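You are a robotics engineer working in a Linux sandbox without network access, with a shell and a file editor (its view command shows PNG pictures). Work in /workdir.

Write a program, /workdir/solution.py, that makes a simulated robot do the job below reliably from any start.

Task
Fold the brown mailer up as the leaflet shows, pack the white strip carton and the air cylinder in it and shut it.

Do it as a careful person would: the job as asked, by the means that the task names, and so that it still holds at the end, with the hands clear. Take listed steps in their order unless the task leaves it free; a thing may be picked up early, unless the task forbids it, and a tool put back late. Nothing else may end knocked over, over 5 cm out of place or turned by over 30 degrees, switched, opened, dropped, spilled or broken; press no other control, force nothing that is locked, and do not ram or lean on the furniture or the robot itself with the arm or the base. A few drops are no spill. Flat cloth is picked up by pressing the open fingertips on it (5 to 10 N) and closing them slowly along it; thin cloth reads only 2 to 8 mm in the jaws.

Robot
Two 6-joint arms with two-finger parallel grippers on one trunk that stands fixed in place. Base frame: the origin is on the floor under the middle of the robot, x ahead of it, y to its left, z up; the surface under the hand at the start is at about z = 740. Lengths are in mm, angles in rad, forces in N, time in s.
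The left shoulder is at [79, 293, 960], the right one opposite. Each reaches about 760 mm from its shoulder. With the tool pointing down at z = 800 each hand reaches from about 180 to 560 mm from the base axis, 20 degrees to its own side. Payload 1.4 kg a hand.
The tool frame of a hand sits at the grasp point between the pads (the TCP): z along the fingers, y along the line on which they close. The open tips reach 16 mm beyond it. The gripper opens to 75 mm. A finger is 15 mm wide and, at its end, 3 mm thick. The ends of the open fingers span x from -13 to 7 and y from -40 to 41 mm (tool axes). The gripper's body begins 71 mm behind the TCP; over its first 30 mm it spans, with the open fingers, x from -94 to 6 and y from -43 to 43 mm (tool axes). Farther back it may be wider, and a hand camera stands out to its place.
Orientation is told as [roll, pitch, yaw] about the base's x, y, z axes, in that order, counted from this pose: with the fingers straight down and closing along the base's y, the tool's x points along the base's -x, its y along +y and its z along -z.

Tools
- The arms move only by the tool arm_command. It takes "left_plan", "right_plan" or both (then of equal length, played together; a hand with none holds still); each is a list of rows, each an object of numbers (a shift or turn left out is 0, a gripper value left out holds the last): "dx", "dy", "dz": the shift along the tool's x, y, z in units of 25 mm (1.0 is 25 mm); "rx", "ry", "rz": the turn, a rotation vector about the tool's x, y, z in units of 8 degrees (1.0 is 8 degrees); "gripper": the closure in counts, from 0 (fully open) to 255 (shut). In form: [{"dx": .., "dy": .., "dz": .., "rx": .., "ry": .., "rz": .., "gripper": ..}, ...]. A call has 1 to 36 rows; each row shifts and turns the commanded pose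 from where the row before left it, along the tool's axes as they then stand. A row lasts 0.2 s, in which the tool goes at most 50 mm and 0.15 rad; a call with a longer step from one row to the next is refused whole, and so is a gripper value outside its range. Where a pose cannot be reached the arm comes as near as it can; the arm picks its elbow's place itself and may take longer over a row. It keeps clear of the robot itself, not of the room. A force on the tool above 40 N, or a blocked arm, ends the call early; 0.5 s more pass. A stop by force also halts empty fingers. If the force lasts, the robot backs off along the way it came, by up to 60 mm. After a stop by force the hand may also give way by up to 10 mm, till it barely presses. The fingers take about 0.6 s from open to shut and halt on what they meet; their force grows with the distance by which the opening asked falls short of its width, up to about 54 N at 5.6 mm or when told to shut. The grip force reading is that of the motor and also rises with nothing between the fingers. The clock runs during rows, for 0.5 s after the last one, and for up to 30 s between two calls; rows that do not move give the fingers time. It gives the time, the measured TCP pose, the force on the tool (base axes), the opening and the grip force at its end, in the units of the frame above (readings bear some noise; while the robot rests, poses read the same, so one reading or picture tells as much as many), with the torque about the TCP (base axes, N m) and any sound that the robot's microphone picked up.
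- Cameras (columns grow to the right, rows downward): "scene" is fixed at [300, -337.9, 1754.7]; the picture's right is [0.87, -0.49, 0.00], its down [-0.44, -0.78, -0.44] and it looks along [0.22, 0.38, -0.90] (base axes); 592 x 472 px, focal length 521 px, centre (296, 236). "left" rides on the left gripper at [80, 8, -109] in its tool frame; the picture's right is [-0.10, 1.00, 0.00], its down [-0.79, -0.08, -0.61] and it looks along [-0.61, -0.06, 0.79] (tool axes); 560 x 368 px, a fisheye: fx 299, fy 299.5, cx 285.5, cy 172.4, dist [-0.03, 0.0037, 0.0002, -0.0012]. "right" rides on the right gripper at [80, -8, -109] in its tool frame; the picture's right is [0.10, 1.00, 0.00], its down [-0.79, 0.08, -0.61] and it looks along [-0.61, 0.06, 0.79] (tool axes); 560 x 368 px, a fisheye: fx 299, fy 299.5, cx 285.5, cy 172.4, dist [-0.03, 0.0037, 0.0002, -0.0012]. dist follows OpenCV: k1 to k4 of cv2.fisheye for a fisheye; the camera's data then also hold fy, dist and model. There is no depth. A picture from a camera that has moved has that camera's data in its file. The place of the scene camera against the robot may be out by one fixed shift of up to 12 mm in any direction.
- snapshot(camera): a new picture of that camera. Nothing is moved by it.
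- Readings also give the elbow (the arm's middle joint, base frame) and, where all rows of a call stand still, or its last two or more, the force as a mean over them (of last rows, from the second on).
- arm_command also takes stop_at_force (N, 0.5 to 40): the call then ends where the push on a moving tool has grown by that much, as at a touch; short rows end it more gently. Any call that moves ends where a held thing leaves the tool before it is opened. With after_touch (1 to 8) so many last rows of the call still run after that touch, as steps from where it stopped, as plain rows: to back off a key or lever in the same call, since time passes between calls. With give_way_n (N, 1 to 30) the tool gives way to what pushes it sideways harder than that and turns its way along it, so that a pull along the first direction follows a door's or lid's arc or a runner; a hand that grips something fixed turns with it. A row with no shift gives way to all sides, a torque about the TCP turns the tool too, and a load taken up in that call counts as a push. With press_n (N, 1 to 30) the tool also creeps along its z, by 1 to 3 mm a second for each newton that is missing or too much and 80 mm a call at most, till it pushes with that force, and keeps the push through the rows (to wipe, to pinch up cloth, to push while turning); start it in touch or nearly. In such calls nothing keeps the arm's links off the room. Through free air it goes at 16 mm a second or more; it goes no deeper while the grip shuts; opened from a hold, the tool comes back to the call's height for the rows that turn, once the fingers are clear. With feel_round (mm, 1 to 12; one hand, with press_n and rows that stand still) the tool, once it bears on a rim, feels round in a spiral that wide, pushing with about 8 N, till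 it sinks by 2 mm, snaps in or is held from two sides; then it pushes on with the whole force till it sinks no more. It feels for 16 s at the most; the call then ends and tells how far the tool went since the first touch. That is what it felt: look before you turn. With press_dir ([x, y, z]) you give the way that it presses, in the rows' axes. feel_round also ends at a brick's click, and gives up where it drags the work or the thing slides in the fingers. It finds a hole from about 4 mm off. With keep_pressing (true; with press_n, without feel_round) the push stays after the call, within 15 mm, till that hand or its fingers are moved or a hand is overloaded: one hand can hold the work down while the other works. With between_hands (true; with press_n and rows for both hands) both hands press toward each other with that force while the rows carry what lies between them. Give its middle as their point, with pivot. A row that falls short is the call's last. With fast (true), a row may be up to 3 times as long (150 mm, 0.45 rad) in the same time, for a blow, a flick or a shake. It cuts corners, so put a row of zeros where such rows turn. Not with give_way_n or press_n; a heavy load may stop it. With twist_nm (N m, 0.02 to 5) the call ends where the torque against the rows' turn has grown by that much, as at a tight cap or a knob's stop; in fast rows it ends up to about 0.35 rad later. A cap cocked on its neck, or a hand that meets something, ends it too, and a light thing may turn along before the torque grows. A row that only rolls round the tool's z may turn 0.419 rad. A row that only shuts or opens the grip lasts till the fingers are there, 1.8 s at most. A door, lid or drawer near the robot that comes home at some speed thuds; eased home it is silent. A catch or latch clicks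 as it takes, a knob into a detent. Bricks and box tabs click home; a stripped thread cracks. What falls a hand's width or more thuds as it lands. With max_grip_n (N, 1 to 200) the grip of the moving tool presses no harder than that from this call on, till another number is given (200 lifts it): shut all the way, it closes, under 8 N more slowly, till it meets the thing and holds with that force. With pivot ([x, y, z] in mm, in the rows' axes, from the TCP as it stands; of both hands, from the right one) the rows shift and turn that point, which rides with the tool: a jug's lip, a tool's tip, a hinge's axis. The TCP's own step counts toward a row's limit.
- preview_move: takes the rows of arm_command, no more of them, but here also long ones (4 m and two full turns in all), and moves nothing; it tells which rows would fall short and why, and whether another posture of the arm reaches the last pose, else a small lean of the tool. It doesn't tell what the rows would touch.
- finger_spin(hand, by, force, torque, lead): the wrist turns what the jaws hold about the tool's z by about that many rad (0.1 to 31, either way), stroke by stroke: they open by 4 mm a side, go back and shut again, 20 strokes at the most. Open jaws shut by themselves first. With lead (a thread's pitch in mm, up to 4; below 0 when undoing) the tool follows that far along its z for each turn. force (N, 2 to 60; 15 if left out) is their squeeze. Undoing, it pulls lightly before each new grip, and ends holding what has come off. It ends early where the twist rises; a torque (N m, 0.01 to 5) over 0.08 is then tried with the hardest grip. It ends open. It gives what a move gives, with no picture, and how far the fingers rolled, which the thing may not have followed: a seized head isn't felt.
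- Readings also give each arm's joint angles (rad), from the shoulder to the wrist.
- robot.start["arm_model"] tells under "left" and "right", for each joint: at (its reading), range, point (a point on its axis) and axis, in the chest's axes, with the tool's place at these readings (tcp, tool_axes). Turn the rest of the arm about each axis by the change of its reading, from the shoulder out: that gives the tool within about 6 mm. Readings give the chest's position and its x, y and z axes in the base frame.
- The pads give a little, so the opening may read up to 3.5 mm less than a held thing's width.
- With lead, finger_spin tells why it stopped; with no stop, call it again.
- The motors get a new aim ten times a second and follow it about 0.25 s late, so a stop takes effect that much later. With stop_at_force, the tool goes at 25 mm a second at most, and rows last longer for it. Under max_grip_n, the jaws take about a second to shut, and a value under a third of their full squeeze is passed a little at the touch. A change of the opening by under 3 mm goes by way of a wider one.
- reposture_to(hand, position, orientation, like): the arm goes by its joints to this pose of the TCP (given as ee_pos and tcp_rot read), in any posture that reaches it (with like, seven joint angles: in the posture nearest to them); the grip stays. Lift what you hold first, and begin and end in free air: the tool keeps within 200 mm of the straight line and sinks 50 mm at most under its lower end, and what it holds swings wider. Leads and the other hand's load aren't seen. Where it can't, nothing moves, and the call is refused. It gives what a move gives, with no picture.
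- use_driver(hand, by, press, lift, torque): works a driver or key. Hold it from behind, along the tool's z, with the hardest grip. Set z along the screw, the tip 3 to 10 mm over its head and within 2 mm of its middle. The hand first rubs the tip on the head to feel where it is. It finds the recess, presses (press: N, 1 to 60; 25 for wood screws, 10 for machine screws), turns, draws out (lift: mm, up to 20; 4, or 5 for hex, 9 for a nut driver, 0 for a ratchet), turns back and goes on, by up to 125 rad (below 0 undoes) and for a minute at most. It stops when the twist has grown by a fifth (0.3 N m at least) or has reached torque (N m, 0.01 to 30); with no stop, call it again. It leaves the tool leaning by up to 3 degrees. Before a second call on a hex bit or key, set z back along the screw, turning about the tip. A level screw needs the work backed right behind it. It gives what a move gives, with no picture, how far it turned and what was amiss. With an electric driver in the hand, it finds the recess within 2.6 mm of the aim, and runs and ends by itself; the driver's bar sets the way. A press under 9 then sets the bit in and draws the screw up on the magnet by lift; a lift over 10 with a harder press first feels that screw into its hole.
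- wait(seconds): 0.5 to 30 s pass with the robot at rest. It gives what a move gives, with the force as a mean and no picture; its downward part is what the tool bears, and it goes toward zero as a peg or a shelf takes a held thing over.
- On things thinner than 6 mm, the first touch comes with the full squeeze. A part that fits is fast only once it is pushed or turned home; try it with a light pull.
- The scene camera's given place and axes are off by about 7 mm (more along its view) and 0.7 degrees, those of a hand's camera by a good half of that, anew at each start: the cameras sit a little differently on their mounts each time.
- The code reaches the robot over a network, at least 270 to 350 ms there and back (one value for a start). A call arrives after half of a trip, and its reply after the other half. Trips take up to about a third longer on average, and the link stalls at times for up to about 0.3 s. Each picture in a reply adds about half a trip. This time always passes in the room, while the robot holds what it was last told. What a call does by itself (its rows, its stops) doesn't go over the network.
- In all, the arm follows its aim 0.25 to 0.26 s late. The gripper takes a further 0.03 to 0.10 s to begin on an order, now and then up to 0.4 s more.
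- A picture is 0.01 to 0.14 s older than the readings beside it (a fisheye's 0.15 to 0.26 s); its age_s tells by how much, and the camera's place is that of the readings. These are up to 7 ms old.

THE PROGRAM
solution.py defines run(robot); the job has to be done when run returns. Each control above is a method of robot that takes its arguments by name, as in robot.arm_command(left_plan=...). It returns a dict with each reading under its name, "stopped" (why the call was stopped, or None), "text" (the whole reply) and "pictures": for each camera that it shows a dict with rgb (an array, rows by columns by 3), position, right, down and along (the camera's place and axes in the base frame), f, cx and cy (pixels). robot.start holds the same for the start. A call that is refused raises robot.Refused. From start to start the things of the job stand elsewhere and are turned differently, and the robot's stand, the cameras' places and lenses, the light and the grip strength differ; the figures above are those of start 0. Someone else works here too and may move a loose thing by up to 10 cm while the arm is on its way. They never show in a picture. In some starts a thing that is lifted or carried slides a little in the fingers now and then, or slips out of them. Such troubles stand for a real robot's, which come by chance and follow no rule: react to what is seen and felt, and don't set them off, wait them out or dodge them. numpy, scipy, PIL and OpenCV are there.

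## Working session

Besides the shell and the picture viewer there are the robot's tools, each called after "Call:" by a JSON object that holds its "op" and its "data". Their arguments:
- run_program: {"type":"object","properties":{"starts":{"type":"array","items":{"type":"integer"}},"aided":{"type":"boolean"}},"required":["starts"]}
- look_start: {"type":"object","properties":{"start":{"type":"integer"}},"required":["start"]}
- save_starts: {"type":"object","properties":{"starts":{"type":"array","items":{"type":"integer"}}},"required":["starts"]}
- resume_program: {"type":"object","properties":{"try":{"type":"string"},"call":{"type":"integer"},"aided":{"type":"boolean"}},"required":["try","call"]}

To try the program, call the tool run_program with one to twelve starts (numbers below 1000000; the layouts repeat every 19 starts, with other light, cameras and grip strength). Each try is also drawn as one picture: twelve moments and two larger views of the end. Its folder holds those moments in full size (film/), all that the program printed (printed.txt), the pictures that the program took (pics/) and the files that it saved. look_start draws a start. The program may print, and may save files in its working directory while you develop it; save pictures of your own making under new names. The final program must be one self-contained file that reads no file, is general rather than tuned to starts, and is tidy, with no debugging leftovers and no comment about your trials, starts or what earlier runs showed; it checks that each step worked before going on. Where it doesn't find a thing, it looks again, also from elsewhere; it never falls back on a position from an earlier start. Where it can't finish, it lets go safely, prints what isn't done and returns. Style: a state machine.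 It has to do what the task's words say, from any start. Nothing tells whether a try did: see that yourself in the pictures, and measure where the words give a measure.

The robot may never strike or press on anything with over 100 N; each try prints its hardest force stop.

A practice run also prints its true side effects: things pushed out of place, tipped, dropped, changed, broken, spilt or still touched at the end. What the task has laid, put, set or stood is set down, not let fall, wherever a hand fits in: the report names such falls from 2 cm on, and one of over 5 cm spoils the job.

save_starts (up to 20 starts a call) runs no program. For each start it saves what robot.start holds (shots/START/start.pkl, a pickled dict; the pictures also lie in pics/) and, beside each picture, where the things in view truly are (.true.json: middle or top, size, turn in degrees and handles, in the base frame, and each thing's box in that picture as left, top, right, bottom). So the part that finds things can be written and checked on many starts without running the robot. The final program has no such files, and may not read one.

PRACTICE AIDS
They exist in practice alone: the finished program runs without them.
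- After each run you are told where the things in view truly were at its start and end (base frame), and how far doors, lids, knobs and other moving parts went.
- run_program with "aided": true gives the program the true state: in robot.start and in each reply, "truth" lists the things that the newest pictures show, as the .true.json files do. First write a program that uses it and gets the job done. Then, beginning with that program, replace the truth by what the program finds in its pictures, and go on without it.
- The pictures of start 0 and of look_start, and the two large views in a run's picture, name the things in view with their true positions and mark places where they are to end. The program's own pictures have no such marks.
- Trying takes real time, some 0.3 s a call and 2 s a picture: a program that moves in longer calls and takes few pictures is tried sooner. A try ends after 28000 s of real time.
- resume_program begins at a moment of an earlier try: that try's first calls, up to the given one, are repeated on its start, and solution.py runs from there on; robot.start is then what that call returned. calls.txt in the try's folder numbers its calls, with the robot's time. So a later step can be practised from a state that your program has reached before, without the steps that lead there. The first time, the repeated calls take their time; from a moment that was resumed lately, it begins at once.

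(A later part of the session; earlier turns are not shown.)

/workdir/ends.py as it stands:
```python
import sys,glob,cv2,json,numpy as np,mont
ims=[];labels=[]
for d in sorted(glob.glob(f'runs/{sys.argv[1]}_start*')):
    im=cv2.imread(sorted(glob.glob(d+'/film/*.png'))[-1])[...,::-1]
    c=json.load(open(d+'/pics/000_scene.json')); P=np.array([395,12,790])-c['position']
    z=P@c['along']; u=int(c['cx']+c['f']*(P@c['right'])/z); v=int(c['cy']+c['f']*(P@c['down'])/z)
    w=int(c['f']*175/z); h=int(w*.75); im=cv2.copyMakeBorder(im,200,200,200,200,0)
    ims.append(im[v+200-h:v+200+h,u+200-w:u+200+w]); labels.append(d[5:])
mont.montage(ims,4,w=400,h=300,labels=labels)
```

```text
truly, at the start (base frame, mm): brown mailer middle [337.0, 41.0, 741.0], turned -116.0 degrees; white strip carton middle [551.0, -316.0, 750.0], turned -77.0 degrees; brown mailer inside top [341.0, 40.0, 743.0], turned -116.0 degrees; air cylinder middle [547.0, 252.0, 749.0], turned 75.0 degrees; leaflet middle [245.0, 561.0, 873.0], turned 180.0 degrees; brown mailer right outer wall middle [279.0, -80.0, 741.0], turned to -0.0 degrees (shut 90.0, open 0.0); brown mailer right back ear middle [363.0, -111.0, 741.0], turned to 0.0 degrees (shut 90.0, open 0.0); brown mailer right wall top middle [264.0, -112.0, 741.0], turned to 0.0 degrees (shut 90.0, open 0.0); brown mailer right inner wall middle [249.0, -143.0, 741.0], turned to 0.0 degrees (shut 90.0, open 0.0); brown mailer right front ear middle [202.0, -34.0, 741.0], turned to -0.0 degrees (shut 90.0, open 0.0); brown mailer right lid wing middle [450.0, -141.0, 741.0], turned to 0.0 degrees (shut 90.0, open 0.0); brown mailer back wall middle [419.0, 2.0, 741.0], turned to -0.0 degrees (shut 90.0, open 0.0); brown mailer lid middle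 [499.0, -36.0, 741.0], turned to -0.0 degrees (shut 90.0, open 0.0); brown mailer front wall middle [256.0, 80.0, 741.0], turned to 0.0 degrees (shut 90.0, open 0.0); brown mailer tuck flap middle [576.0, -73.0, 741.0], turned to -0.0 degrees (shut 90.0, open 0.0); brown mailer left back ear middle [472.0, 117.0, 741.0], turned to 0.0 degrees (shut 90.0, open 0.0)
truly, at the end (base frame, mm): brown mailer middle [388.0, 9.0, 741.0], turned -92.0 degrees; leaflet middle [245.0, 561.0, 873.0], turned 180.0 degrees; red plug gauge middle [432.0, -508.0, 782.0], turned -90.0 degrees; green plug gauge middle [432.0, -578.0, 782.0], turned -90.0 degrees; yellow oil bottle middle [462.0, -652.0, 790.0], turned -90.0 degrees; brown mailer left wall top middle [392.0, 109.0, 805.0], turned to 77.5 degrees (shut 90.0, open 0.0); brown mailer left front ear middle [355.0, 110.0, 775.0], turned to 89.5 degrees (shut 90.0, open 0.0); brown mailer left outer wall middle [392.0, 112.0, 773.0], turned to 89.7 degrees (shut 90.0, open 0.0); brown mailer left inner wall middle [391.0, 105.0, 775.0], turned to 101.7 degrees (shut 90.0, open 0.0)
truly, parts that move: brown mailer right outer wall turns from 90 (shut) to 0 (open) degrees: -0 at the start, -0 to 90.4 on the way, 89.6 at the end; brown mailer right back ear turns from 90 (shut) to 0 (open) degrees: 0 at the start, -8.7 to 133.9 on the way, 89.5 at the end; brown mailer right wall top turns from 90 (shut) to 0 (open) degrees: 0 at the start, 0 to 80.8 on the way, 78.7 at the end; brown mailer right inner wall turns from 90 (shut) to 0 (open) degrees: 0 at the start, -0.1 to 134.6 on the way, 100.5 at the end; brown mailer right front ear turns from 90 (shut) to 0 (open) degrees: -0 at the start, -7.9 to 90 on the way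, 89.6 at the end; brown mailer right lid wing turns from 90 (shut) to 0 (open) degrees: 0 at the start, 0 to 148.7 on the way, 89.1 at the end; brown mailer back wall turns from 90 (shut) to 0 (open) degrees: -0 at the start, -0 to 139.1 on the way, 87.5 at the end; brown mailer lid turns from 90 (shut) to 0 (open) degrees: -0 at the start, -0 to 94.9 on the way, 94.8 at the end
roll_side left: a move was cut short (stopped in row 4 (left hand): the held thing left the tool; the commanded pose is now the measured one)
The mailer is packed and shut.

start 255: the program ran to its end; ended at 1082 s after 457 calls; force stops 0; side effects: none; picture: runs/072_start255/film.png
truly, at the start (base frame, mm): brown mailer middle [386.0, -60.0, 741.0], turned -85.0 degrees; white strip carton middle [686.0, -251.0, 750.0], turned -177.0 degrees; brown mailer inside top [390.0, -60.0, 743.0], turned -85.0 degrees; air cylinder middle [616.0, 219.0, 749.0], turned -121.0 degrees; leaflet middle [345.0, 611.0, 873.0], turned 180.0 degrees; red plug gauge middle [532.0, -458.0, 782.0], turned -90.0 degrees; green plug gauge middle [532.0, -528.0, 782.0], turned -90.0 degrees; brown mailer right inner wall middle [405.0, -264.0, 741.0], turned to 0.0 degrees (shut 90.0, open 0.0); brown mailer right front ear middle [309.0, -194.0, 741.0], turned to -0.0 degrees (shut 90.0, open 0.0); brown mailer right wall top middle [402.0, -229.0, 741.0], turned to 0.0 degrees (shut 90.0, open 0.0); brown mailer left inner wall middle [367.0, 143.0, 741.0], turned to 0.0 degrees (shut 90.0, open 0.0); brown mailer right outer wall middle [399.0, -195.0, 741.0], turned to -0.0 degrees (shut 90.0, open 0.0); yellow oil bottle middle [562.0, -602.0, 790.0], turned -90.0 degrees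; brown mailer left wall top middle [370.0, 109.0, 741.0], turned to 0.0 degrees (shut 90.0, open 0.0); brown mailer left outer wall middle [374.0, 74.0, 741.0], turned to -0.0 degrees (shut 90.0, open 0.0); brown mailer right back ear middle [487.0, -178.0, 741.0], turned to 0.0 degrees (shut 90.0, open 0.0)
truly, at the end (base frame, mm): brown mailer middle [383.0, 7.0, 741.0], turned -90.0 degrees; leaflet middle [345.0, 611.0, 873.0], turned 180.0 degrees; brown mailer left wall top middle [383.0, 107.0, 805.0], turned to 78.1 degrees (shut 90.0, open 0.0); green plug gauge middle [532.0, -528.0, 782.0], turned -90.0 degrees; brown mailer left front ear middle [347.0, 107.0, 774.0], turned to 89.5 degrees (shut 90.0, open 0.0); brown mailer left outer wall middle [383.0, 111.0, 773.0], turned to 89.6 degrees (shut 90.0, open 0.0); brown mailer left inner wall middle [383.0, 103.0, 775.0], turned to 101.1 degrees (shut 90.0, open 0.0); red plug gauge middle [532.0, -458.0, 782.0], turned -90.0 degrees; yellow oil bottle middle [562.0, -602.0, 790.0], turned -90.0 degrees
truly, parts that move: brown mailer right inner wall turns from 90 (shut) to 0 (open) degrees: 0 at the start, 0 to 135.3 on the way, 100.7 at the end; brown mailer right front ear turns from 90 (shut) to 0 (open) degrees: -0 at the start, -5.6 to 144 on the way, 89.5 at the end; brown mailer right wall top turns from 90 (shut) to 0 (open) degrees: 0 at the start, 0 to 80.4 on the way, 78.5 at the end; brown mailer left inner wall turns from 90 (shut) to 0 (open) degrees: 0 at the start, 0 to 130.3 on the way, 101.1 at the end; brown mailer right outer wall turns from 90 (shut) to 0 (open) degrees: -0 at the start, -0 to 90.4 on the way, 89.6 at the end; brown mailer left wall top turns from 90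 (shut) to 0 (open) degrees: 0 at the start, 0 to 80.2 on the way, 78.1 at the end; brown mailer left outer wall turns from 90 (shut) to 0 (open) degrees: -0 at the start, -0.6 to 90.6 on the way, 89.6 at the end; brown mailer right back ear turns from 90 (shut) to 0 (open) degrees: 0 at the start, -6.9 to 134.7 on the way, 89.5 at the end
roll_side left: a move was cut short (stopped in row 4 (left hand): the held thing left the tool; the commanded pose is now the measured one)
The mailer is packed and shut.

start 256: the program ran to its end; ended at 1112 s after 451 calls; force stops 0; side effects: none; picture: runs/072_start256/film.png
truly, at the start (base frame, mm): brown mailer middle [433.0, 15.0, 741.0], turned -61.0 degrees; white strip carton middle [575.0, -217.0, 752.0], turned 112.0 degrees; brown mailer inside top [436.0, 17.0, 743.0], turned -61.0 degrees; air cylinder middle [496.0, 403.0, 749.0], turned 145.0 degrees; brown mailer left wall top middle [350.0, 164.0, 741.0], turned to 0.0 degrees (shut 90.0, open 0.0); brown mailer left outer wall middle [367.0, 133.0, 741.0], turned to -0.0 degrees (shut 90.0, open 0.0); brown mailer left inner wall middle [333.0, 193.0, 741.0], turned to 0.0 degrees (shut 90.0, open 0.0); brown mailer left back ear middle [449.0, 169.0, 741.0], turned to 0.0 degrees (shut 90.0, open 0.0); brown mailer left front ear middle [293.0, 82.0, 741.0], turned to -0.0 degrees (shut 90.0, open 0.0); green plug gauge middle [532.0, -478.0, 782.0], turned -90.0 degrees; red plug gauge middle [532.0, -408.0, 782.0], turned -90.0 degrees; brown mailer back wall middle [512.0, 60.0, 741.0], turned to -0.0 degrees (shut 90.0, open 0.0); brown mailer left lid wing middle [534.0, 204.0, 741.0], turned to 0.0 degrees (shut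 90.0, open 0.0); brown mailer front wall middle [354.0, -29.0, 741.0], turned to 0.0 degrees (shut 90.0, open 0.0); yellow oil bottle middle [562.0, -552.0, 790.0], turned -90.0 degrees; brown mailer lid middle [589.0, 103.0, 741.0], turned to -0.0 degrees (shut 90.0, open 0.0)
truly, at the end (base frame, mm): brown mailer middle [384.0, 12.0, 741.0], turned -92.0 degrees; leaflet middle [345.0, 661.0, 873.0], turned 180.0 degrees; brown mailer left wall top middle [387.0, 112.0, 805.0], turned to 81.0 degrees (shut 90.0, open 0.0); brown mailer left front ear middle [351.0, 113.0, 774.0], turned to 89.7 degrees (shut 90.0, open 0.0); brown mailer left outer wall middle [387.0, 115.0, 773.0], turned to 89.6 degrees (shut 90.0, open 0.0); green plug gauge middle [532.0, -478.0, 782.0], turned -90.0 degrees; brown mailer left inner wall middle [387.0, 108.0, 775.0], turned to 98.2 degrees (shut 90.0, open 0.0); red plug gauge middle [532.0, -408.0, 782.0], turned -90.0 degrees; yellow oil bottle middle [562.0, -552.0, 790.0], turned -90.0 degrees
truly, parts that move: brown mailer left wall top turns from 90 (shut) to 0 (open) degrees: 0 at the start, 0 to 83.7 on the way, 81 at the end; brown mailer left outer wall turns from 90 (shut) to 0 (open) degrees: -0 at the start, -0.7 to 90.6 on the way, 89.6 at the end; brown mailer left inner wall turns from 90 (shut) to 0 (open) degrees: 0 at the start, 0 to 128.6 on the way, 98.2 at the end; brown mailer left back ear turns from 90 (shut) to 0 (open) degrees: 0 at the start, -8.7 to 139.4 on the way, 89.5 at the end; brown mailer left front ear turns from 90 (shut) to 0 (open) degrees: -0 at the start, -7.8 to 147.5 on the way, 89.7 at the end; brown mailer back wall turns from 90 (shut) to 0 (open) degrees: -0 at the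 start, -0.1 to 139.1 on the way, 89.1 at the end; brown mailer left lid wing turns from 90 (shut) to 0 (open) degrees: 0 at the start, 0 to 145.2 on the way, 89.1 at the end; brown mailer front wall turns from 90 (shut) to 0 (open) degrees: 0 at the start, 0 to 138.6 on the way, 83.5 at the end
The mailer is packed and shut.

start 257: the program ran to its end; ended at 1023 s after 418 calls; force stops 0; side effects: none; picture: runs/072_start257/film.png
truly, at the start (base frame, mm): brown mailer middle [421.0, -210.0, 741.0], turned -72.0 degrees; white strip carton middle [613.0, -381.0, 750.0], turned 14.0 degrees; brown mailer inside top [425.0, -209.0, 743.0], turned -72.0 degrees; air cylinder middle [569.0, 239.0, 749.0], turned 120.0 degrees; leaflet middle [345.0, 511.0, 873.0], turned 180.0 degrees; brown mailer right front ear middle [375.0, -358.0, 741.0], turned to -0.0 degrees (shut 90.0, open 0.0); red plug gauge middle [532.0, -558.0, 782.0], turned -90.0 degrees; brown mailer right inner wall middle [483.0, -405.0, 741.0], turned to 0.0 degrees (shut 90.0, open 0.0); brown mailer right wall top middle [473.0, -372.0, 741.0], turned to 0.0 degrees (shut 90.0, open 0.0); green plug gauge middle [532.0, -628.0, 782.0], turned -90.0 degrees; brown mailer front wall middle [335.0, -238.0, 741.0], turned to 0.0 degrees (shut 90.0, open 0.0); brown mailer right outer wall middle [462.0, -339.0, 741.0], turned to -0.0 degrees (shut 90.0, open 0.0)
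truly, at the end (base frame, mm): brown mailer middle [381.0, 18.0, 741.0], turned -92.0 degrees; leaflet middle [345.0, 512.0, 873.0], turned -180.0 degrees; brown mailer left wall top middle [384.0, 118.0, 805.0], turned to 76.7 degrees (shut 90.0, open 0.0); brown mailer left front ear middle [347.0, 119.0, 775.0], turned to 89.6 degrees (shut 90.0, open 0.0); red plug gauge middle [532.0, -558.0, 782.0], turned -90.0 degrees; brown mailer left outer wall middle [384.0, 121.0, 773.0], turned to 89.7 degrees (shut 90.0, open 0.0); brown mailer left lid wing middle [384.0, 110.0, 779.0], turned to 89.1 degrees (shut 90.0, open 0.0); green plug gauge middle [532.0, -628.0, 782.0], turned -90.0 degrees
truly, parts that move: brown mailer right front ear turns from 90 (shut) to 0 (open) degrees: -0 at the start, -6.5 to 146.4 on the way, 89.8 at the end; brown mailer right inner wall turns from 90 (shut) to 0 (open) degrees: 0 at the start, 0 to 137.8 on the way, 100.9 at the end; brown mailer right wall top turns from 90 (shut) to 0 (open) degrees: 0 at the start, -0.1 to 80.5 on the way, 78.3 at the end; brown mailer front wall turns from 90 (shut) to 0 (open) degrees: 0 at the start, 0 to 138 on the way, 83.3 at the end; brown mailer right outer wall turns from 90 (shut) to 0 (open) degrees: -0 at the start, -0 to 90.4 on the way, 89.7 at the end; brown mailer right back ear turns from 90 (shut) to 0 (open) degrees: 0 at the start, -6.4 to 134.6 on the way, 89.5 at the end; brown mailer left back ear turns from 90 (shut) to 0 (open) degrees: 0 at the start, -6.4 to 150.5 on the way, 89.5 at the end; brown mailer left lid wing turns from 90 (shut) to 0 (open) degrees: 0 at the start, -0.1 to 149.2 on the way, 89.1 at the end
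The mailer is packed and shut.

start 258: the program ran to its end; ended at 1048 s after 431 calls; force stops 0; side effects: none; picture: runs/072_start258/film.png
truly, at the start (base frame, mm): brown mailer middle [433.0, -60.0, 741.0], turned -119.0 degrees; white strip carton middle [460.0, -418.0, 750.0], turned 128.0 degrees; brown mailer inside top [436.0, -62.0, 743.0], turned -119.0 degrees; air cylinder middle [467.0, 251.0, 749.0], turned 15.0 degrees; brown mailer right wall top middle [350.0, -208.0, 741.0], turned to 0.0 degrees (shut 90.0, open 0.0); brown mailer right inner wall middle [334.0, -238.0, 741.0], turned to 0.0 degrees (shut 90.0, open 0.0); brown mailer right outer wall middle [367.0, -178.0, 741.0], turned to -0.0 degrees (shut 90.0, open 0.0); brown mailer right front ear middle [293.0, -127.0, 741.0], turned to -0.0 degrees (shut 90.0, open 0.0); brown mailer right back ear middle [449.0, -213.0, 741.0], turned to 0.0 degrees (shut 90.0, open 0.0); brown mailer front wall middle [354.0, -16.0, 741.0], turned to 0.0 degrees (shut 90.0, open 0.0); brown mailer left front ear middle [416.0, 94.0, 741.0], turned to -0.0 degrees (shut 90.0, open 0.0); brown mailer right lid wing middle [534.0, -248.0, 741.0], turned to 0.0 degrees (shut 90.0, open 0.0); brown mailer back wall middle [512.0, -104.0, 741.0], turned to -0.0 degrees (shut 90.0, open 0.0); brown mailer left outer wall middle [498.0, 58.0, 741.0], turned to -0.0 degrees (shut 90.0, open 0.0); brown mailer left wall top middle [515.0, 89.0, 741.0], turned to 0.0 degrees (shut 90.0, open 0.0); brown mailer lid middle [590.0, -147.0, 741.0], turned to -0.0 degrees (shut 90.0, open 0.0)
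truly, at the end (base frame, mm): brown mailer middle [387.0, 21.0, 741.0], turned -93.0 degrees; leaflet middle [346.0, 515.0, 873.0], turned -179.0 degrees; brown mailer left wall top middle [393.0, 121.0, 805.0], turned to 78.2 degrees (shut 90.0, open 0.0); red plug gauge middle [532.0, -558.0, 782.0], turned -90.0 degrees; brown mailer left front ear middle [356.0, 123.0, 775.0], turned to 89.6 degrees (shut 90.0, open 0.0); green plug gauge middle [532.0, -628.0, 782.0], turned -90.0 degrees; brown mailer left outer wall middle [393.0, 125.0, 773.0], turned to 89.6 degrees (shut 90.0, open 0.0); brown mailer left inner wall middle [393.0, 118.0, 775.0], turned to 101.0 degrees (shut 90.0, open 0.0)
truly, parts that move: brown mailer right wall top turns from 90 (shut) to 0 (open) degrees: 0 at the start, 0 to 80.4 on the way, 78.5 at the end; brown mailer right inner wall turns from 90 (shut) to 0 (open) degrees: 0 at the start, -0.3 to 134.8 on the way, 100.8 at the end; brown mailer right outer wall turns from 90 (shut) to 0 (open) degrees: -0 at the start, -0 to 90.5 on the way, 89.6 at the end; brown mailer right front ear turns from 90 (shut) to 0 (open) degrees: -0 at the start, -6.6 to 143.2 on the way, 89.6 at the end; brown mailer right back ear turns from 90 (shut) to 0 (open) degrees: 0 at the start, -6.8 to 133.9 on the way, 89.5 at the end; brown mailer front wall turns from 90 (shut) to 0 (open) degrees: 0 at the start, 0 to 138 on the way, 83.4 at the end; brown mailer left front ear turns from 90 (shut) to 0 (open) degrees: -0 at the start, -6.6 to 147.9 on the way, 89.6 at the end; brown mailer right lid wing turns from 90 (shut) to 0 (open) degrees: 0 at the start, 0 to 145.2 on the way, 89.1 at the end
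The mailer is packed and shut.

start 259: the program ran to its end; ended at 1047 s after 430 calls; force stops 0; side effects: none; picture: runs/072_start259/film.png
truly, at the start (base frame, mm): brown mailer middle [295.0, -13.0, 741.0], turned -88.0 degrees; white strip carton middle [498.0, -335.0, 750.0], turned -36.0 degrees; brown mailer inside top [299.0, -12.0, 743.0], turned -88.0 degrees; air cylinder middle [407.0, 323.0, 749.0], turned 85.0 degrees; green plug gauge middle [432.0, -528.0, 782.0], turned -90.0 degrees; brown mailer left back ear middle [380.0, 116.0, 741.0], turned to 0.0 degrees (shut 90.0, open 0.0); brown mailer left wall top middle [289.0, 157.0, 741.0], turned to 0.0 degrees (shut 90.0, open 0.0); brown mailer left inner wall middle [288.0, 191.0, 741.0], turned to 0.0 degrees (shut 90.0, open 0.0); brown mailer left outer wall middle [290.0, 122.0, 741.0], turned to -0.0 degrees (shut 90.0, open 0.0); red plug gauge middle [432.0, -458.0, 782.0], turned -90.0 degrees; yellow oil bottle middle [462.0, -602.0, 790.0], turned -90.0 degrees; brown mailer left lid wing middle [471.0, 108.0, 741.0], turned to 0.0 degrees (shut 90.0, open 0.0); brown mailer left front ear middle [202.0, 111.0, 741.0], turned to -0.0 degrees (shut 90.0, open 0.0); brown mailer back wall middle [385.0, -10.0, 741.0], turned to -0.0 degrees (shut 90.0, open 0.0); brown mailer lid middle [474.0, -7.0, 741.0], turned to -0.0 degrees (shut 90.0, open 0.0); brown mailer front wall middle [204.0, -15.0, 741.0], turned to 0.0 degrees (shut 90.0, open 0.0)
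truly, at the end (base frame, mm): brown mailer middle [395.0, 10.0, 741.0], turned -89.0 degrees; green plug gauge middle [432.0, -528.0, 782.0], turned -90.0 degrees; red plug gauge middle [432.0, -458.0, 782.0], turned -90.0 degrees; yellow oil bottle middle [462.0, -602.0, 790.0], turned -90.0 degrees; brown mailer left wall top middle [394.0, 110.0, 805.0], turned to 78.0 degrees (shut 90.0, open 0.0); brown mailer left front ear middle [358.0, 109.0, 775.0], turned to 89.5 degrees (shut 90.0, open 0.0); brown mailer left outer wall middle [394.0, 113.0, 773.0], turned to 89.6 degrees (shut 90.0, open 0.0); brown mailer left inner wall middle [394.0, 106.0, 775.0], turned to 101.2 degrees (shut 90.0, open 0.0)
truly, parts that move: brown mailer left back ear turns from 90 (shut) to 0 (open) degrees: 0 at the start, -10.7 to 150.3 on the way, 89.5 at the end; brown mailer left wall top turns from 90 (shut) to 0 (open) degrees: 0 at the start, -0.1 to 82.4 on the way, 78 at the end; brown mailer left inner wall turns from 90 (shut) to 0 (open) degrees: 0 at the start, -0.2 to 131.8 on the way, 101.2 at the end; brown mailer left outer wall turns from 90 (shut) to 0 (open) degrees: -0 at the start, -0 to 90.8 on the way, 89.6 at the end; brown mailer left lid wing turns from 90 (shut) to 0 (open) degrees: 0 at the start, 0 to 147.9 on the way, 89.1 at the end; brown mailer left front ear turns from 90 (shut) to 0 (open) degrees: -0 at the start, -6.3 to 150.6 on the way, 89.5 at the end; brown mailer back wall turns from 90 (shut) to 0 (open) degrees: -0 at the start, -0 to 140 on the way, 86.6 at the end; brown mailer lid turns from 90 (shut) to 0 (open) degrees: -0 at the start, -0 to 95.7 on the way, 95.7 at the end
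The mailer is packed and shut.

start 260: the program ran to its end; ended at 984 s after 423 calls; force stops 0; side effects: none; picture: runs/072_start260/film.png
truly, at the start (base frame, mm): brown mailer middle [237.0, -3.0, 741.0], turned -84.0 degrees; white strip carton middle [483.0, -280.0, 750.0], turned -22.0 degrees; brown mailer inside top [241.0, -2.0, 743.0], turned -84.0 degrees; air cylinder middle [222.0, 322.0, 749.0], turned -94.0 degrees; brown mailer right back ear middle [339.0, -119.0, 741.0], turned to 0.0 degrees (shut 90.0, open 0.0); brown mailer right outer wall middle [251.0, -137.0, 741.0], turned to -0.0 degrees (shut 90.0, open 0.0); brown mailer left back ear middle [312.0, 132.0, 741.0], turned to 0.0 degrees (shut 90.0, open 0.0); brown mailer right wall top middle [255.0, -172.0, 741.0], turned to 0.0 degrees (shut 90.0, open 0.0); brown mailer left lid wing middle [403.0, 131.0, 741.0], turned to 0.0 degrees (shut 90.0, open 0.0); brown mailer right inner wall middle [259.0, -206.0, 741.0], turned to 0.0 degrees (shut 90.0, open 0.0); brown mailer back wall middle [327.0, 7.0, 741.0], turned to -0.0 degrees (shut 90.0, open 0.0); brown mailer right lid wing middle [428.0, -98.0, 741.0], turned to 0.0 degrees (shut 90.0, open 0.0); brown mailer left wall top middle [218.0, 166.0, 741.0], turned to 0.0 degrees (shut 90.0, open 0.0); brown mailer left inner wall middle [215.0, 200.0, 741.0], turned to 0.0 degrees (shut 90.0, open 0.0); brown mailer left outer wall middle [222.0, 131.0, 741.0], turned to -0.0 degrees (shut 90.0, open 0.0); brown mailer right front ear middle [162.0, -138.0, 741.0], turned to -0.0 degrees (shut 90.0, open 0.0)
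truly, at the end (base frame, mm): brown mailer middle [401.0, 15.0, 741.0], turned -88.0 degrees; green plug gauge middle [382.0, -528.0, 782.0], turned -90.0 degrees; red plug gauge middle [382.0, -458.0, 782.0], turned -90.0 degrees; leaflet middle [195.0, 611.0, 873.0], turned 180.0 degrees; yellow oil bottle middle [412.0, -602.0, 790.0], turned -90.0 degrees; brown mailer left wall top middle [398.0, 115.0, 805.0], turned to 78.0 degrees (shut 90.0, open 0.0); brown mailer left front ear middle [362.0, 114.0, 775.0], turned to 89.5 degrees (shut 90.0, open 0.0); brown mailer left outer wall middle [398.0, 118.0, 773.0], turned to 89.6 degrees (shut 90.0, open 0.0); brown mailer left inner wall middle [398.0, 111.0, 775.0], turned to 101.2 degrees (shut 90.0, open 0.0)
truly, parts that move: brown mailer right back ear turns from 90 (shut) to 0 (open) degrees: 0 at the start, -9.6 to 134.7 on the way, 89.5 at the end; brown mailer right outer wall turns from 90 (shut) to 0 (open) degrees: -0 at the start, -0 to 90.4 on the way, 89.6 at the end; brown mailer left back ear turns from 90 (shut) to 0 (open) degrees: 0 at the start, -9.6 to 134.7 on the way, 89.5 at the end; brown mailer right wall top turns from 90 (shut) to 0 (open) degrees: 0 at the start, 0 to 80.5 on the way, 78.6 at the end; brown mailer left lid wing turns from 90 (shut) to 0 (open) degrees: 0 at the start, 0 to 144.2 on the way, 89.1 at the end; brown mailer right inner wall turns from 90 (shut) to 0 (open) degrees: 0 at the start, -0.1 to 134.5 on the way, 100.6 at the end; brown mailer back wall turns from 90 (shut) to 0 (open) degrees: -0 at the start, -0.1 to 139.5 on the way, 86.2 at the end; brown mailer right lid wing turns from 90 (shut) to 0 (open) degrees: 0 at the start, 0 to 143.1 on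 the way, 89.1 at the end
The mailer is packed and shut.

start 261: the program ran to its end; ended at 988 s after 413 calls; force stops 0; side effects: none; picture: runs/072_start261/film.png
truly, at the start (base frame, mm): brown mailer middle [404.0, 7.0, 741.0], turned -117.0 degrees; white strip carton middle [688.0, -392.0, 750.0], turned 51.0 degrees; brown mailer inside top [408.0, 6.0, 743.0], turned -117.0 degrees; air cylinder middle [419.0, 340.0, 749.0], turned -118.0 degrees; brown mailer right back ear middle [426.0, -146.0, 741.0], turned to 0.0 degrees (shut 90.0, open 0.0); brown mailer right inner wall middle [311.0, -174.0, 741.0], turned to 0.0 degrees (shut 90.0, open 0.0); brown mailer right wall top middle [326.0, -144.0, 741.0], turned to 0.0 degrees (shut 90.0, open 0.0); brown mailer front wall middle [324.0, 49.0, 741.0], turned to 0.0 degrees (shut 90.0, open 0.0); brown mailer left front ear middle [383.0, 160.0, 741.0], turned to -0.0 degrees (shut 90.0, open 0.0); brown mailer right outer wall middle [342.0, -113.0, 741.0], turned to -0.0 degrees (shut 90.0, open 0.0); brown mailer right lid wing middle [511.0, -178.0, 741.0], turned to 0.0 degrees (shut 90.0, open 0.0); brown mailer left outer wall middle [466.0, 127.0, 741.0], turned to -0.0 degrees (shut 90.0, open 0.0); brown mailer left wall top middle [482.0, 158.0, 741.0], turned to 0.0 degrees (shut 90.0, open 0.0); brown mailer right front ear middle [267.0, -64.0, 741.0], turned to -0.0 degrees (shut 90.0, open 0.0); brown mailer back wall middle [485.0, -34.0, 741.0], turned to -0.0 degrees (shut 90.0, open 0.0); brown mailer left inner wall middle [498.0, 189.0, 741.0], turned to 0.0 degrees (shut 90.0, open 0.0)
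truly, at the end (base frame, mm): brown mailer middle [407.0, -1.0, 741.0], turned -91.0 degrees; leaflet middle [345.0, 561.0, 873.0], turned 180.0 degrees; brown mailer left wall top middle [409.0, 99.0, 805.0], turned to 77.9 degrees (shut 90.0, open 0.0); green plug gauge middle [532.0, -578.0, 782.0], turned -90.0 degrees; red plug gauge middle [532.0, -508.0, 782.0], turned -90.0 degrees; brown mailer left front ear middle [373.0, 100.0, 774.0], turned to 89.5 degrees (shut 90.0, open 0.0); brown mailer left outer wall middle [409.0, 102.0, 773.0], turned to 89.6 degrees (shut 90.0, open 0.0); brown mailer left inner wall middle [409.0, 95.0, 775.0], turned to 101.3 degrees (shut 90.0, open 0.0)
truly, parts that move: brown mailer right back ear turns from 90 (shut) to 0 (open) degrees: 0 at the start, -8.4 to 135.2 on the way, 89.5 at the end; brown mailer right inner wall turns from 90 (shut) to 0 (open) degrees: 0 at the start, -0.1 to 136.3 on the way, 100.5 at the end; brown mailer right wall top turns from 90 (shut) to 0 (open) degrees: 0 at the start, 0 to 80.6 on the way, 78.7 at the end; brown mailer front wall turns from 90 (shut) to 0 (open) degrees: 0 at the start, 0 to 138.9 on the way, 83.4 at the end; brown mailer left front ear turns from 90 (shut) to 0 (open) degrees: -0 at the start, -8.3 to 146.9 on the way, 89.5 at the end; brown mailer right outer wall turns from 90 (shut) to 0 (open) degrees: -0 at the start, -0 to 90.4 on the way, 89.6 at the end; brown mailer right lid wing turns from 90 (shut) to 0 (open) degrees: 0 at the start, 0 to 145.4 on the way, 89.1 at the end; brown mailer left outer wall turns from 90 (shut) to 0 (open) degrees: -0 at the start, -0.8 to 90.5 on the way, 89.6 at the end
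The mailer is packed and shut.

start 262: the program ran to its end; ended at 1369 s after 553 calls; force stops 0; side effects: none; picture: runs/072_start262/film.png
truly, at the start (base frame, mm): brown mailer middle [398.0, 80.0, 741.0], turned -59.0 degrees; white strip carton middle [493.0, -311.0, 750.0], turned 63.0 degrees; brown mailer inside top [401.0, 82.0, 743.0], turned -59.0 degrees; air cylinder middle [455.0, 320.0, 749.0], turned 66.0 degrees; brown mailer left outer wall middle [328.0, 195.0, 741.0], turned to -0.0 degrees (shut 90.0, open 0.0); brown mailer right front ear middle [387.0, -74.0, 741.0], turned to -0.0 degrees (shut 90.0, open 0.0); brown mailer left wall top middle [310.0, 225.0, 741.0], turned to 0.0 degrees (shut 90.0, open 0.0); brown mailer left back ear middle [409.0, 234.0, 741.0], turned to 0.0 degrees (shut 90.0, open 0.0); brown mailer left front ear middle [256.0, 142.0, 741.0], turned to -0.0 degrees (shut 90.0, open 0.0); brown mailer front wall middle [321.0, 33.0, 741.0], turned to 0.0 degrees (shut 90.0, open 0.0); brown mailer left inner wall middle [292.0, 254.0, 741.0], turned to 0.0 degrees (shut 90.0, open 0.0); brown mailer back wall middle [475.0, 127.0, 741.0], turned to -0.0 degrees (shut 90.0, open 0.0); brown mailer right outer wall middle [468.0, -36.0, 741.0], turned to -0.0 degrees (shut 90.0, open 0.0); brown mailer right wall top middle [486.0, -66.0, 741.0], turned to 0.0 degrees (shut 90.0, open 0.0); brown mailer left lid wing middle [492.0, 272.0, 741.0], turned to 0.0 degrees (shut 90.0, open 0.0); brown mailer right inner wall middle [503.0, -95.0, 741.0], turned to 0.0 degrees (shut 90.0, open 0.0)
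truly, at the end (base frame, mm): brown mailer middle [389.0, 21.0, 741.0], turned -93.0 degrees; leaflet middle [295.0, 611.0, 873.0], turned 180.0 degrees; green plug gauge middle [482.0, -528.0, 782.0], turned -90.0 degrees; red plug gauge middle [482.0, -458.0, 782.0], turned -90.0 degrees; brown mailer left wall top middle [394.0, 121.0, 805.0], turned to 78.4 degrees (shut 90.0, open 0.0); yellow oil bottle middle [512.0, -602.0, 790.0], turned -90.0 degrees; brown mailer left front ear middle [357.0, 123.0, 774.0], turned to 89.5 degrees (shut 90.0, open 0.0); brown mailer left outer wall middle [394.0, 124.0, 773.0], turned to 89.6 degrees (shut 90.0, open 0.0)
truly, parts that move: brown mailer left outer wall turns from 90 (shut) to 0 (open) degrees: -0 at the start, -0 to 90.5 on the way, 89.6 at the end; brown mailer right front ear turns from 90 (shut) to 0 (open) degrees: -0 at the start, -13.5 to 150.7 on the way, 89.5 at the end; brown mailer left wall top turns from 90 (shut) to 0 (open) degrees: 0 at the start, 0 to 80.1 on the way, 78.4 at the end; brown mailer left back ear turns from 90 (shut) to 0 (open) degrees: 0 at the start, -8.3 to 140.3 on the way, 89.5 at the end; brown mailer left front ear turns from 90 (shut) to 0 (open) degrees: -0 at the start, -13.5 to 147.1 on the way, 89.5 at the end; brown mailer front wall turns from 90 (shut) to 0 (open) degrees: 0 at the start, 0 to 141.4 on the way, 83.4 at the end; brown mailer left inner wall turns from 90 (shut) to 0 (open) degrees: 0 at the start, 0 to 129.2 on the way, 100.8 at the end; brown mailer back wall turns from 90 (shut) to 0 (open) degrees: -0 at the start, -0 to 138.8 on the way, 86.9 at the end
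The mailer is packed and shut.
```

```bash
cd /workdir; python3 ends.py 072
```

```text
(no output)
```

View /workdir/pics/m.png

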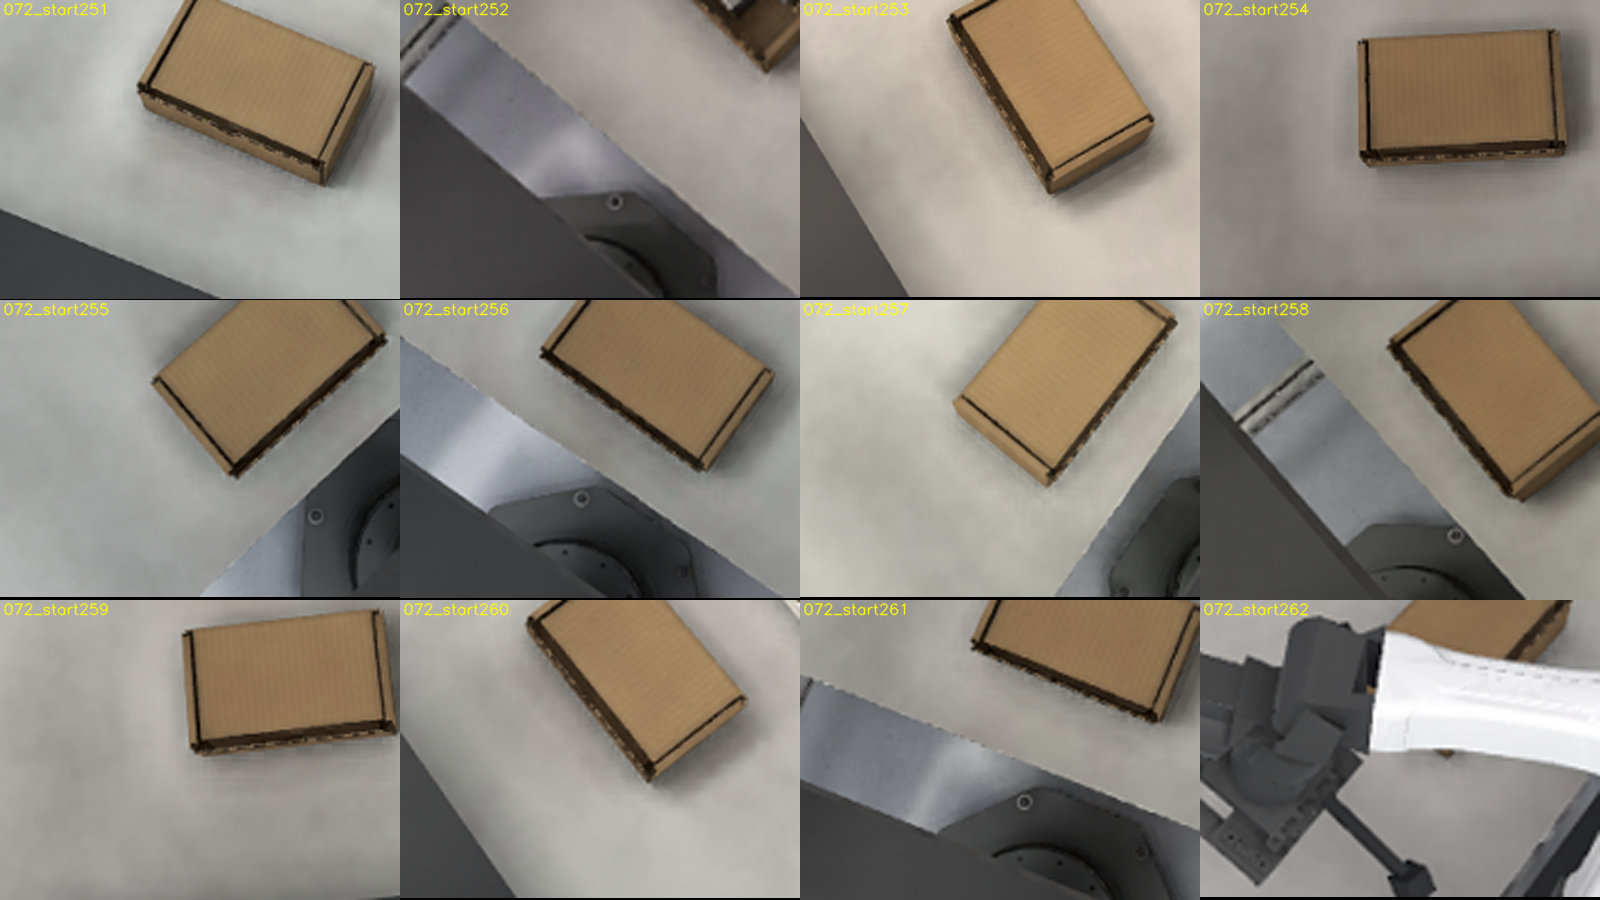

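View /workdir/runs/072_start252/film.png

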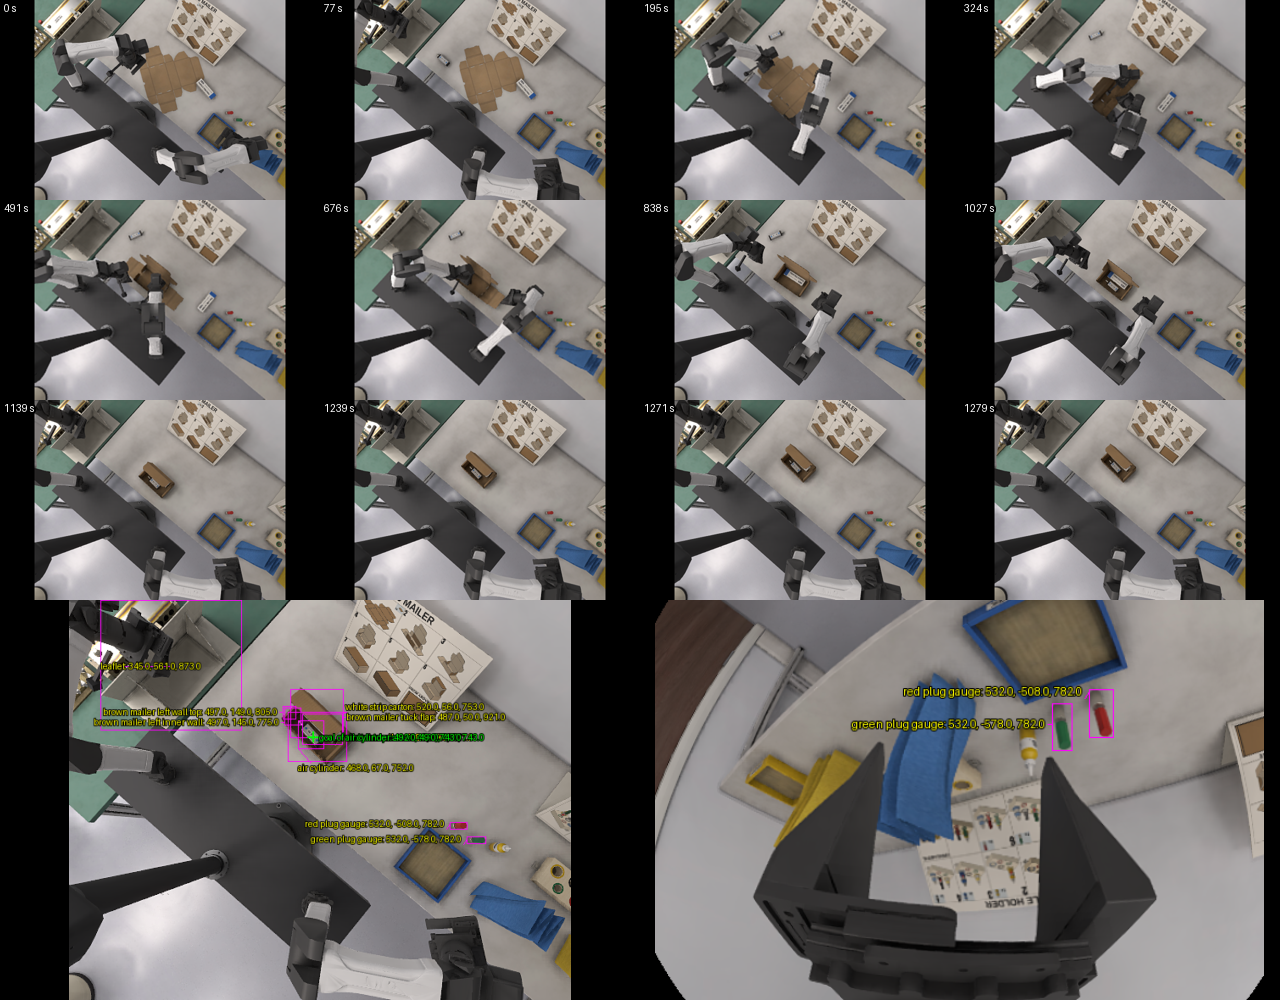

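```bash
cd /workdir; ls runs/072_start262/pics | tail -8; sed -n '1028,1178p' src/e_job.py; sed -n '708,722p;738,762p' src/e_job.py
```

```text
578_right.json
578_right.png
584_right.json
584_right.png
606_left.json
606_left.png
609_left.json
609_left.png
    def lid(self):
        """How far the lid has turned from flat, together with the back wall."""
        return self.angles['back'] + self.angles.get('lid', 0)

    def lid_pose(self, lid, flap=None):
        """The lid's pose when it has turned that far, or the flap's at that angle to it."""
        return panel_poses({**self.angles, 'lid': lid - self.angles['back'], 'flap': flap or 0})['lid' if flap is None else 'flap']

    def flap_grip(self, lid, flap, push=0, out=0, width=0):
        """The left hand's jaws on the left end of the tuck flap, or `out` from it, pushing along the lid."""
        way = Way((277, 73 + out, CARD / 2), ry(90) @ lean(78, 90), width=width).moved(self.lid_pose(lid, flap))
        return way.but(push=-push * self.lid_pose(lid)[:3, 0])

    def wedge_grip(self, lid, width, along=0, down=0, tilt=None):
        """The right hand's far jaw on the lid, and its near jaw ahead of the flap's crease."""
        T = self.lid_pose(lid)
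        R = ry(WEDGE_TILT - lid if tilt is None else -tilt) @ lean(40, -90)
        return Way(apply(T, (237 - WEDGE, 0, 0)) + (SKID, 0, 0), R, (6, width / 2, 16), -along * T[:3, 0] - (0, 0, down), width)

    def bend_flap(self, lid):
        """Takes the tuck flap by its end and bends it past square, while the lid comes to that angle."""
        start, flap = self.lid, self.angles.get('flap', 0)
        self.move({'left': [BY_FLAP, self.flap_grip(start, flap, 0, 50, 50), self.flap_grip(start, flap, 0, 0, 50)]}, step=25, rest=1)
        self.move({'left': [self.flap_grip(start, flap)]}, rest=1)
        if self.arms.width('left') < 1.2:
            self.angles['flap'] = (flap + 30) % 80
            self.expect()
            raise Trouble('the flap was missed')
        #@ flap=104, lid=lid - self.angles['back']
        self.move({'left': [self.flap_grip(start, flap, 4)] + [self.flap_grip(lid, a, 4.5) for a in (16, 35, 55, 75, 92, BEND) if a > flap + 10]},
                  step=7, turn=.08, retries=6)
        self.check_pinch('left')

    def see_flap(self, lid, flap):
        """Fits lid and flap to a picture of the right hand's camera. They stand at these angles or have slumped."""
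        view = self.eyes.look('right')
        guesses = [{**self.angles, 'lid': lid + slump - self.angles['back'], 'flap': flap - 1.5 * slump} for slump in (0, 6, 12)]
        return max((self.fit(view, angles, {'lid': 8, 'flap': 12}, 8, 3) for angles in guesses), key=lambda fit: fit.overlap)

    def finish_bend(self, lid):
        """Bends the held flap on while it is seen to fall short. Gives the angle that the hand is led to by then."""
        bend = BEND
        for _ in range(2):
            fit = self.see_flap(lid + 9, 102)
            if fit.share < FIT - .12 or fit.angles['flap'] > 99.5:
                break
            bend += min(.6 * (104 - fit.angles['flap']), 8)
            self.move({'left': [self.flap_grip(lid, bend, 4)]}, turn=.08, rest=1, retries=6)
        return bend

    def flap_in_jaws(self, lid):
        """The flap's angle, from how deep the right hand's camera sees its crease between the jaws."""
        fit = self.see_flap(lid, 112)
        tips = [(6, side * self.arms.width('right') / 2, 16) for side in (1, -1)]
        near, far = apply(inv(fit.box @ panel_poses(fit.angles)['lid']) @ self.arms.tool('right'), tips)
        #% print('   flap', round(180 - math.degrees(math.atan2(near[2] - far[2], 237 - near[0]))), 'depth %.0f' % (237 - near[0]))
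        return 180 - math.degrees(math.atan2(near[2] - far[2], 237 - near[0]))

    def take_wedge(self, lid):
        """Takes lid and flap like a wedge with the right hand, and the left hand away. Gives the jaws' opening.

        The jaws bend the flap on till it can't slide out, but no farther: it has to spring back against the front wall.
        """
        wedge = lambda width: self.wedge_grip(lid + 9, width, 4, 1)
        width, squeeze, more = 42, 7, (0, 0, 0)
        wide = Way(apply(wedge(width).T, (6, 0, 16)), wedge(width).R, (6, 0, 16), width=70)
        self.move({'right': [wide.but(P=(-20, 170, 240), R=lean(35, -45, 10)), wide.shifted(z=50), wide]}, step=25, rest=1)
        bend = self.finish_bend(lid)
        self.move({'right': [wedge(width)]}, rest=3, retries=6)
        self.move({'left': [self.flap_grip(lid, bend - 2, width=8)]}, rest=2, retries=6)
        self.move({'left': [self.flap_grip(lid, bend - 2, 0, 50, 8), BY_FLAP]}, step=20, retries=6)
        while width > 25:
            if self.arms.width('right') > width + 1.8 and squeeze < 13:
                squeeze += 2
            else:
                width = min(width, self.arms.width('right')) - 3.5
            #@ flap=120
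            more, _ = self.firmly('right', [wedge(width)], (0, 0, 1), more, rest=2, retries=6, max_grip_n=squeeze)
            self.arms.wait(.8)
            if self.flap_in_jaws(lid + 9) > WEDGE_FLAP:
                return width
        raise Trouble('lid and flap are not between the jaws')

    def lower_wedge(self, width):
        """Carries the wedge down till the flap is behind the front wall. Gives how far the hand is led ahead."""
        ahead = 0
        for lid, along in ((117, 3.4), (125, 2.8), (133, 2.3), (141, 1.8), (148, 1.5), (154, 1.3), (158, 1.2), (160, 1.2)):
            tangent = self.lid_pose(lid)[:3, 2]
            #@ lid=lid - self.angles['back']
            self.move({'right': [self.wedge_grip(lid, width, along, 1.5).shifted(*ahead * tangent).but(width=None)]}, step=6, rest=1, retries=6)
            short = self.arms.lag('right') @ self.frame[:3, :3] @ tangent - ahead
            ahead = np.clip(ahead + .7 * short, -8, 25)
        if short > 15:
            raise Trouble('the wings do not go in')
        return ahead

    def tuck(self):
        """Bends the flap, carries it down behind the front wall, frees it there and presses the lid home."""
        if self.lid > 140:
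            return 'shut'
        self.ready()
        turn = lambda lid: lid - self.angles['back']
        start = min(self.lid + 8, 102)
        bent = {'lid': 13, 'flap': 58}
        self.expect(bent)
        self.bend_flap(start)
        self.angles.update(bent)
        width = self.take_wedge(start)
        self.expect({'lid': turn(181), 'flap': 84, 'left wing': 89, 'right wing': 89}, {'lid': turn(160), 'flap': 22})
        ahead = min(self.lower_wedge(width), 15)
        #@ flap=92, lid=turn(164)
        self.move({'right': [self.wedge_grip(lid, wide, 0, 2.5, tilt).shifted(z=-ahead) for lid, wide, tilt in ((162, width + 7, 35), (164, width + 15, 20))]},
                  step=5, retries=6, max_grip_n=200)
        #@ flap=84, lid=turn(181)
        self.move({'right': [self.wedge_grip(lid, 64, 0, down, tilt) for lid, down, tilt in ((169, 3, 6), (176, 5, 0))]}, step=5, retries=6)
        self.press_lid(64, 10)
        return 'tuck'

    def press_lid(self, width, seconds):
        """Holds the lid down for a while with the right hand's far jaw."""
        self.move({'right': [self.wedge_grip(182, width, 0, 9, 0)]}, step=5, retries=6)
        self.arms.wait(seconds)
        self.move({'right': [self.wedge_grip(181, width, tilt=0).shifted(z=z) for z in (0, 30)]}, step=4)
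        self.arms.wait(5)
        self.review()

    def lid_is_down(self):
        """Looks along the mailer's top with the left hand's camera, whose own pose is fitted along."""
        self.move({'left': [SIDE_VIEW]}, rest=2)
        view = self.eyes.look('left')
        self.move({'left': [BESIDE]})
        def state(u):
            back, lid, flap, front = (89, 176, 84, 84) + u[6:] * (3, 8, 5, 2)
            box = self.box @ twist(u[:6] * (5, 5, 4, .02, .02, .035))
            return box, {**self.angles, 'back': back, 'lid': lid - back, 'flap': flap, 'front': front}
        u, _, share = settle([view], state, 10)
        angles = state(u)[1]
        #% print('   lid %.2f %.1f' % (share, angles['back'] + angles['lid']))
        return share > FIT - .12 and angles['back'] + angles['lid'] > 177.5

    def shut(self):
        """Presses the lid again if it has come up."""
        if self.lid_is_down():
            return 'done'
        if self.visits['shut'] > 4:
            raise Trouble('the lid is not seen to stay down')
        self.move({'right': [self.wedge_grip(181, 0, tilt=0).shifted(z=z) for z in (70, 25)]})
        self.press_lid(0, 20)
        return 'shut'
    def slide(self, goal, heading=90):
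        """Takes the mailer by its front wall and slides it to the goal."""
        slant = 90 - self.angles['front']
        grip = lambda box, width=PINCH: Way((-59 - 38 * sind(slant), 0, 38), ry(-slant) @ aim(heading), width=width).moved(box)
        self.arms.go({'right': [Way((-115, 0, 100), aim(min(heading, 0)), width=40).moved(self.box), grip(self.box, 40).shifted(z=55), grip(self.box, 40)]}, rest=1)
        self.arms.go({'right': [grip(self.box)]}, rest=1)
        if self.arms.width('right') < 1.2:
            self.expect({'front': 14}, {'front': 50})
            raise Trouble('the front wall was missed')
        #@ M=goal
        self.arms.go({'right': [grip(blend(self.box, goal, s)) for s in (.25, .5, .75, 1)]}, step=15, turn=.08)
        self.moved_to(goal)
        self.arms.go({'right': [grip(goal, 40)]}, rest=1)
        self.arms.go({'right': [grip(goal, 40).shifted(z=55), Way((-115, 0, 100), aim(0)).moved(goal)]})

    def rise(self, *hands):
        """Takes hands out of the box and to their own sides."""
        paths = {}
        for h in hands:
            now = self.here(h).by_tip()
            paths[h] = [now, now.but(P=(now.P[0] - 25, now.P[1] + 12, 95)) if now.P[2] < 90 else now, BESIDE]
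        if any(gap(path[0].T, BESIDE.T)[0] > 20 for path in paths.values()):
            self.move(paths)

    def review(self):
        """Ends a step: takes both hands off the mailer and looks at it."""
        self.rise(*HANDS)
        self.see()

    def ready(self, room=32):
        """Begins a step: brings the mailer back to its place if it has wandered, and both hands beside it."""
        x, y = self.box[:2, 3] - STRAIGHT[:2]
        wall_free = self.angles['front'] > 55 and apply(panel_poses(self.angles)['flap'], (BACK[-1], 0, 0))[0] > -8
        if wall_free and not (-14 < x < room and abs(y) < 28 and abs(yaw_of(self.box)) < 7):
            self.stand_aside()
            self.slide(on_table(*STRAIGHT))
            self.review()
        self.rise(*HANDS)
        self.arms.anchor()
```

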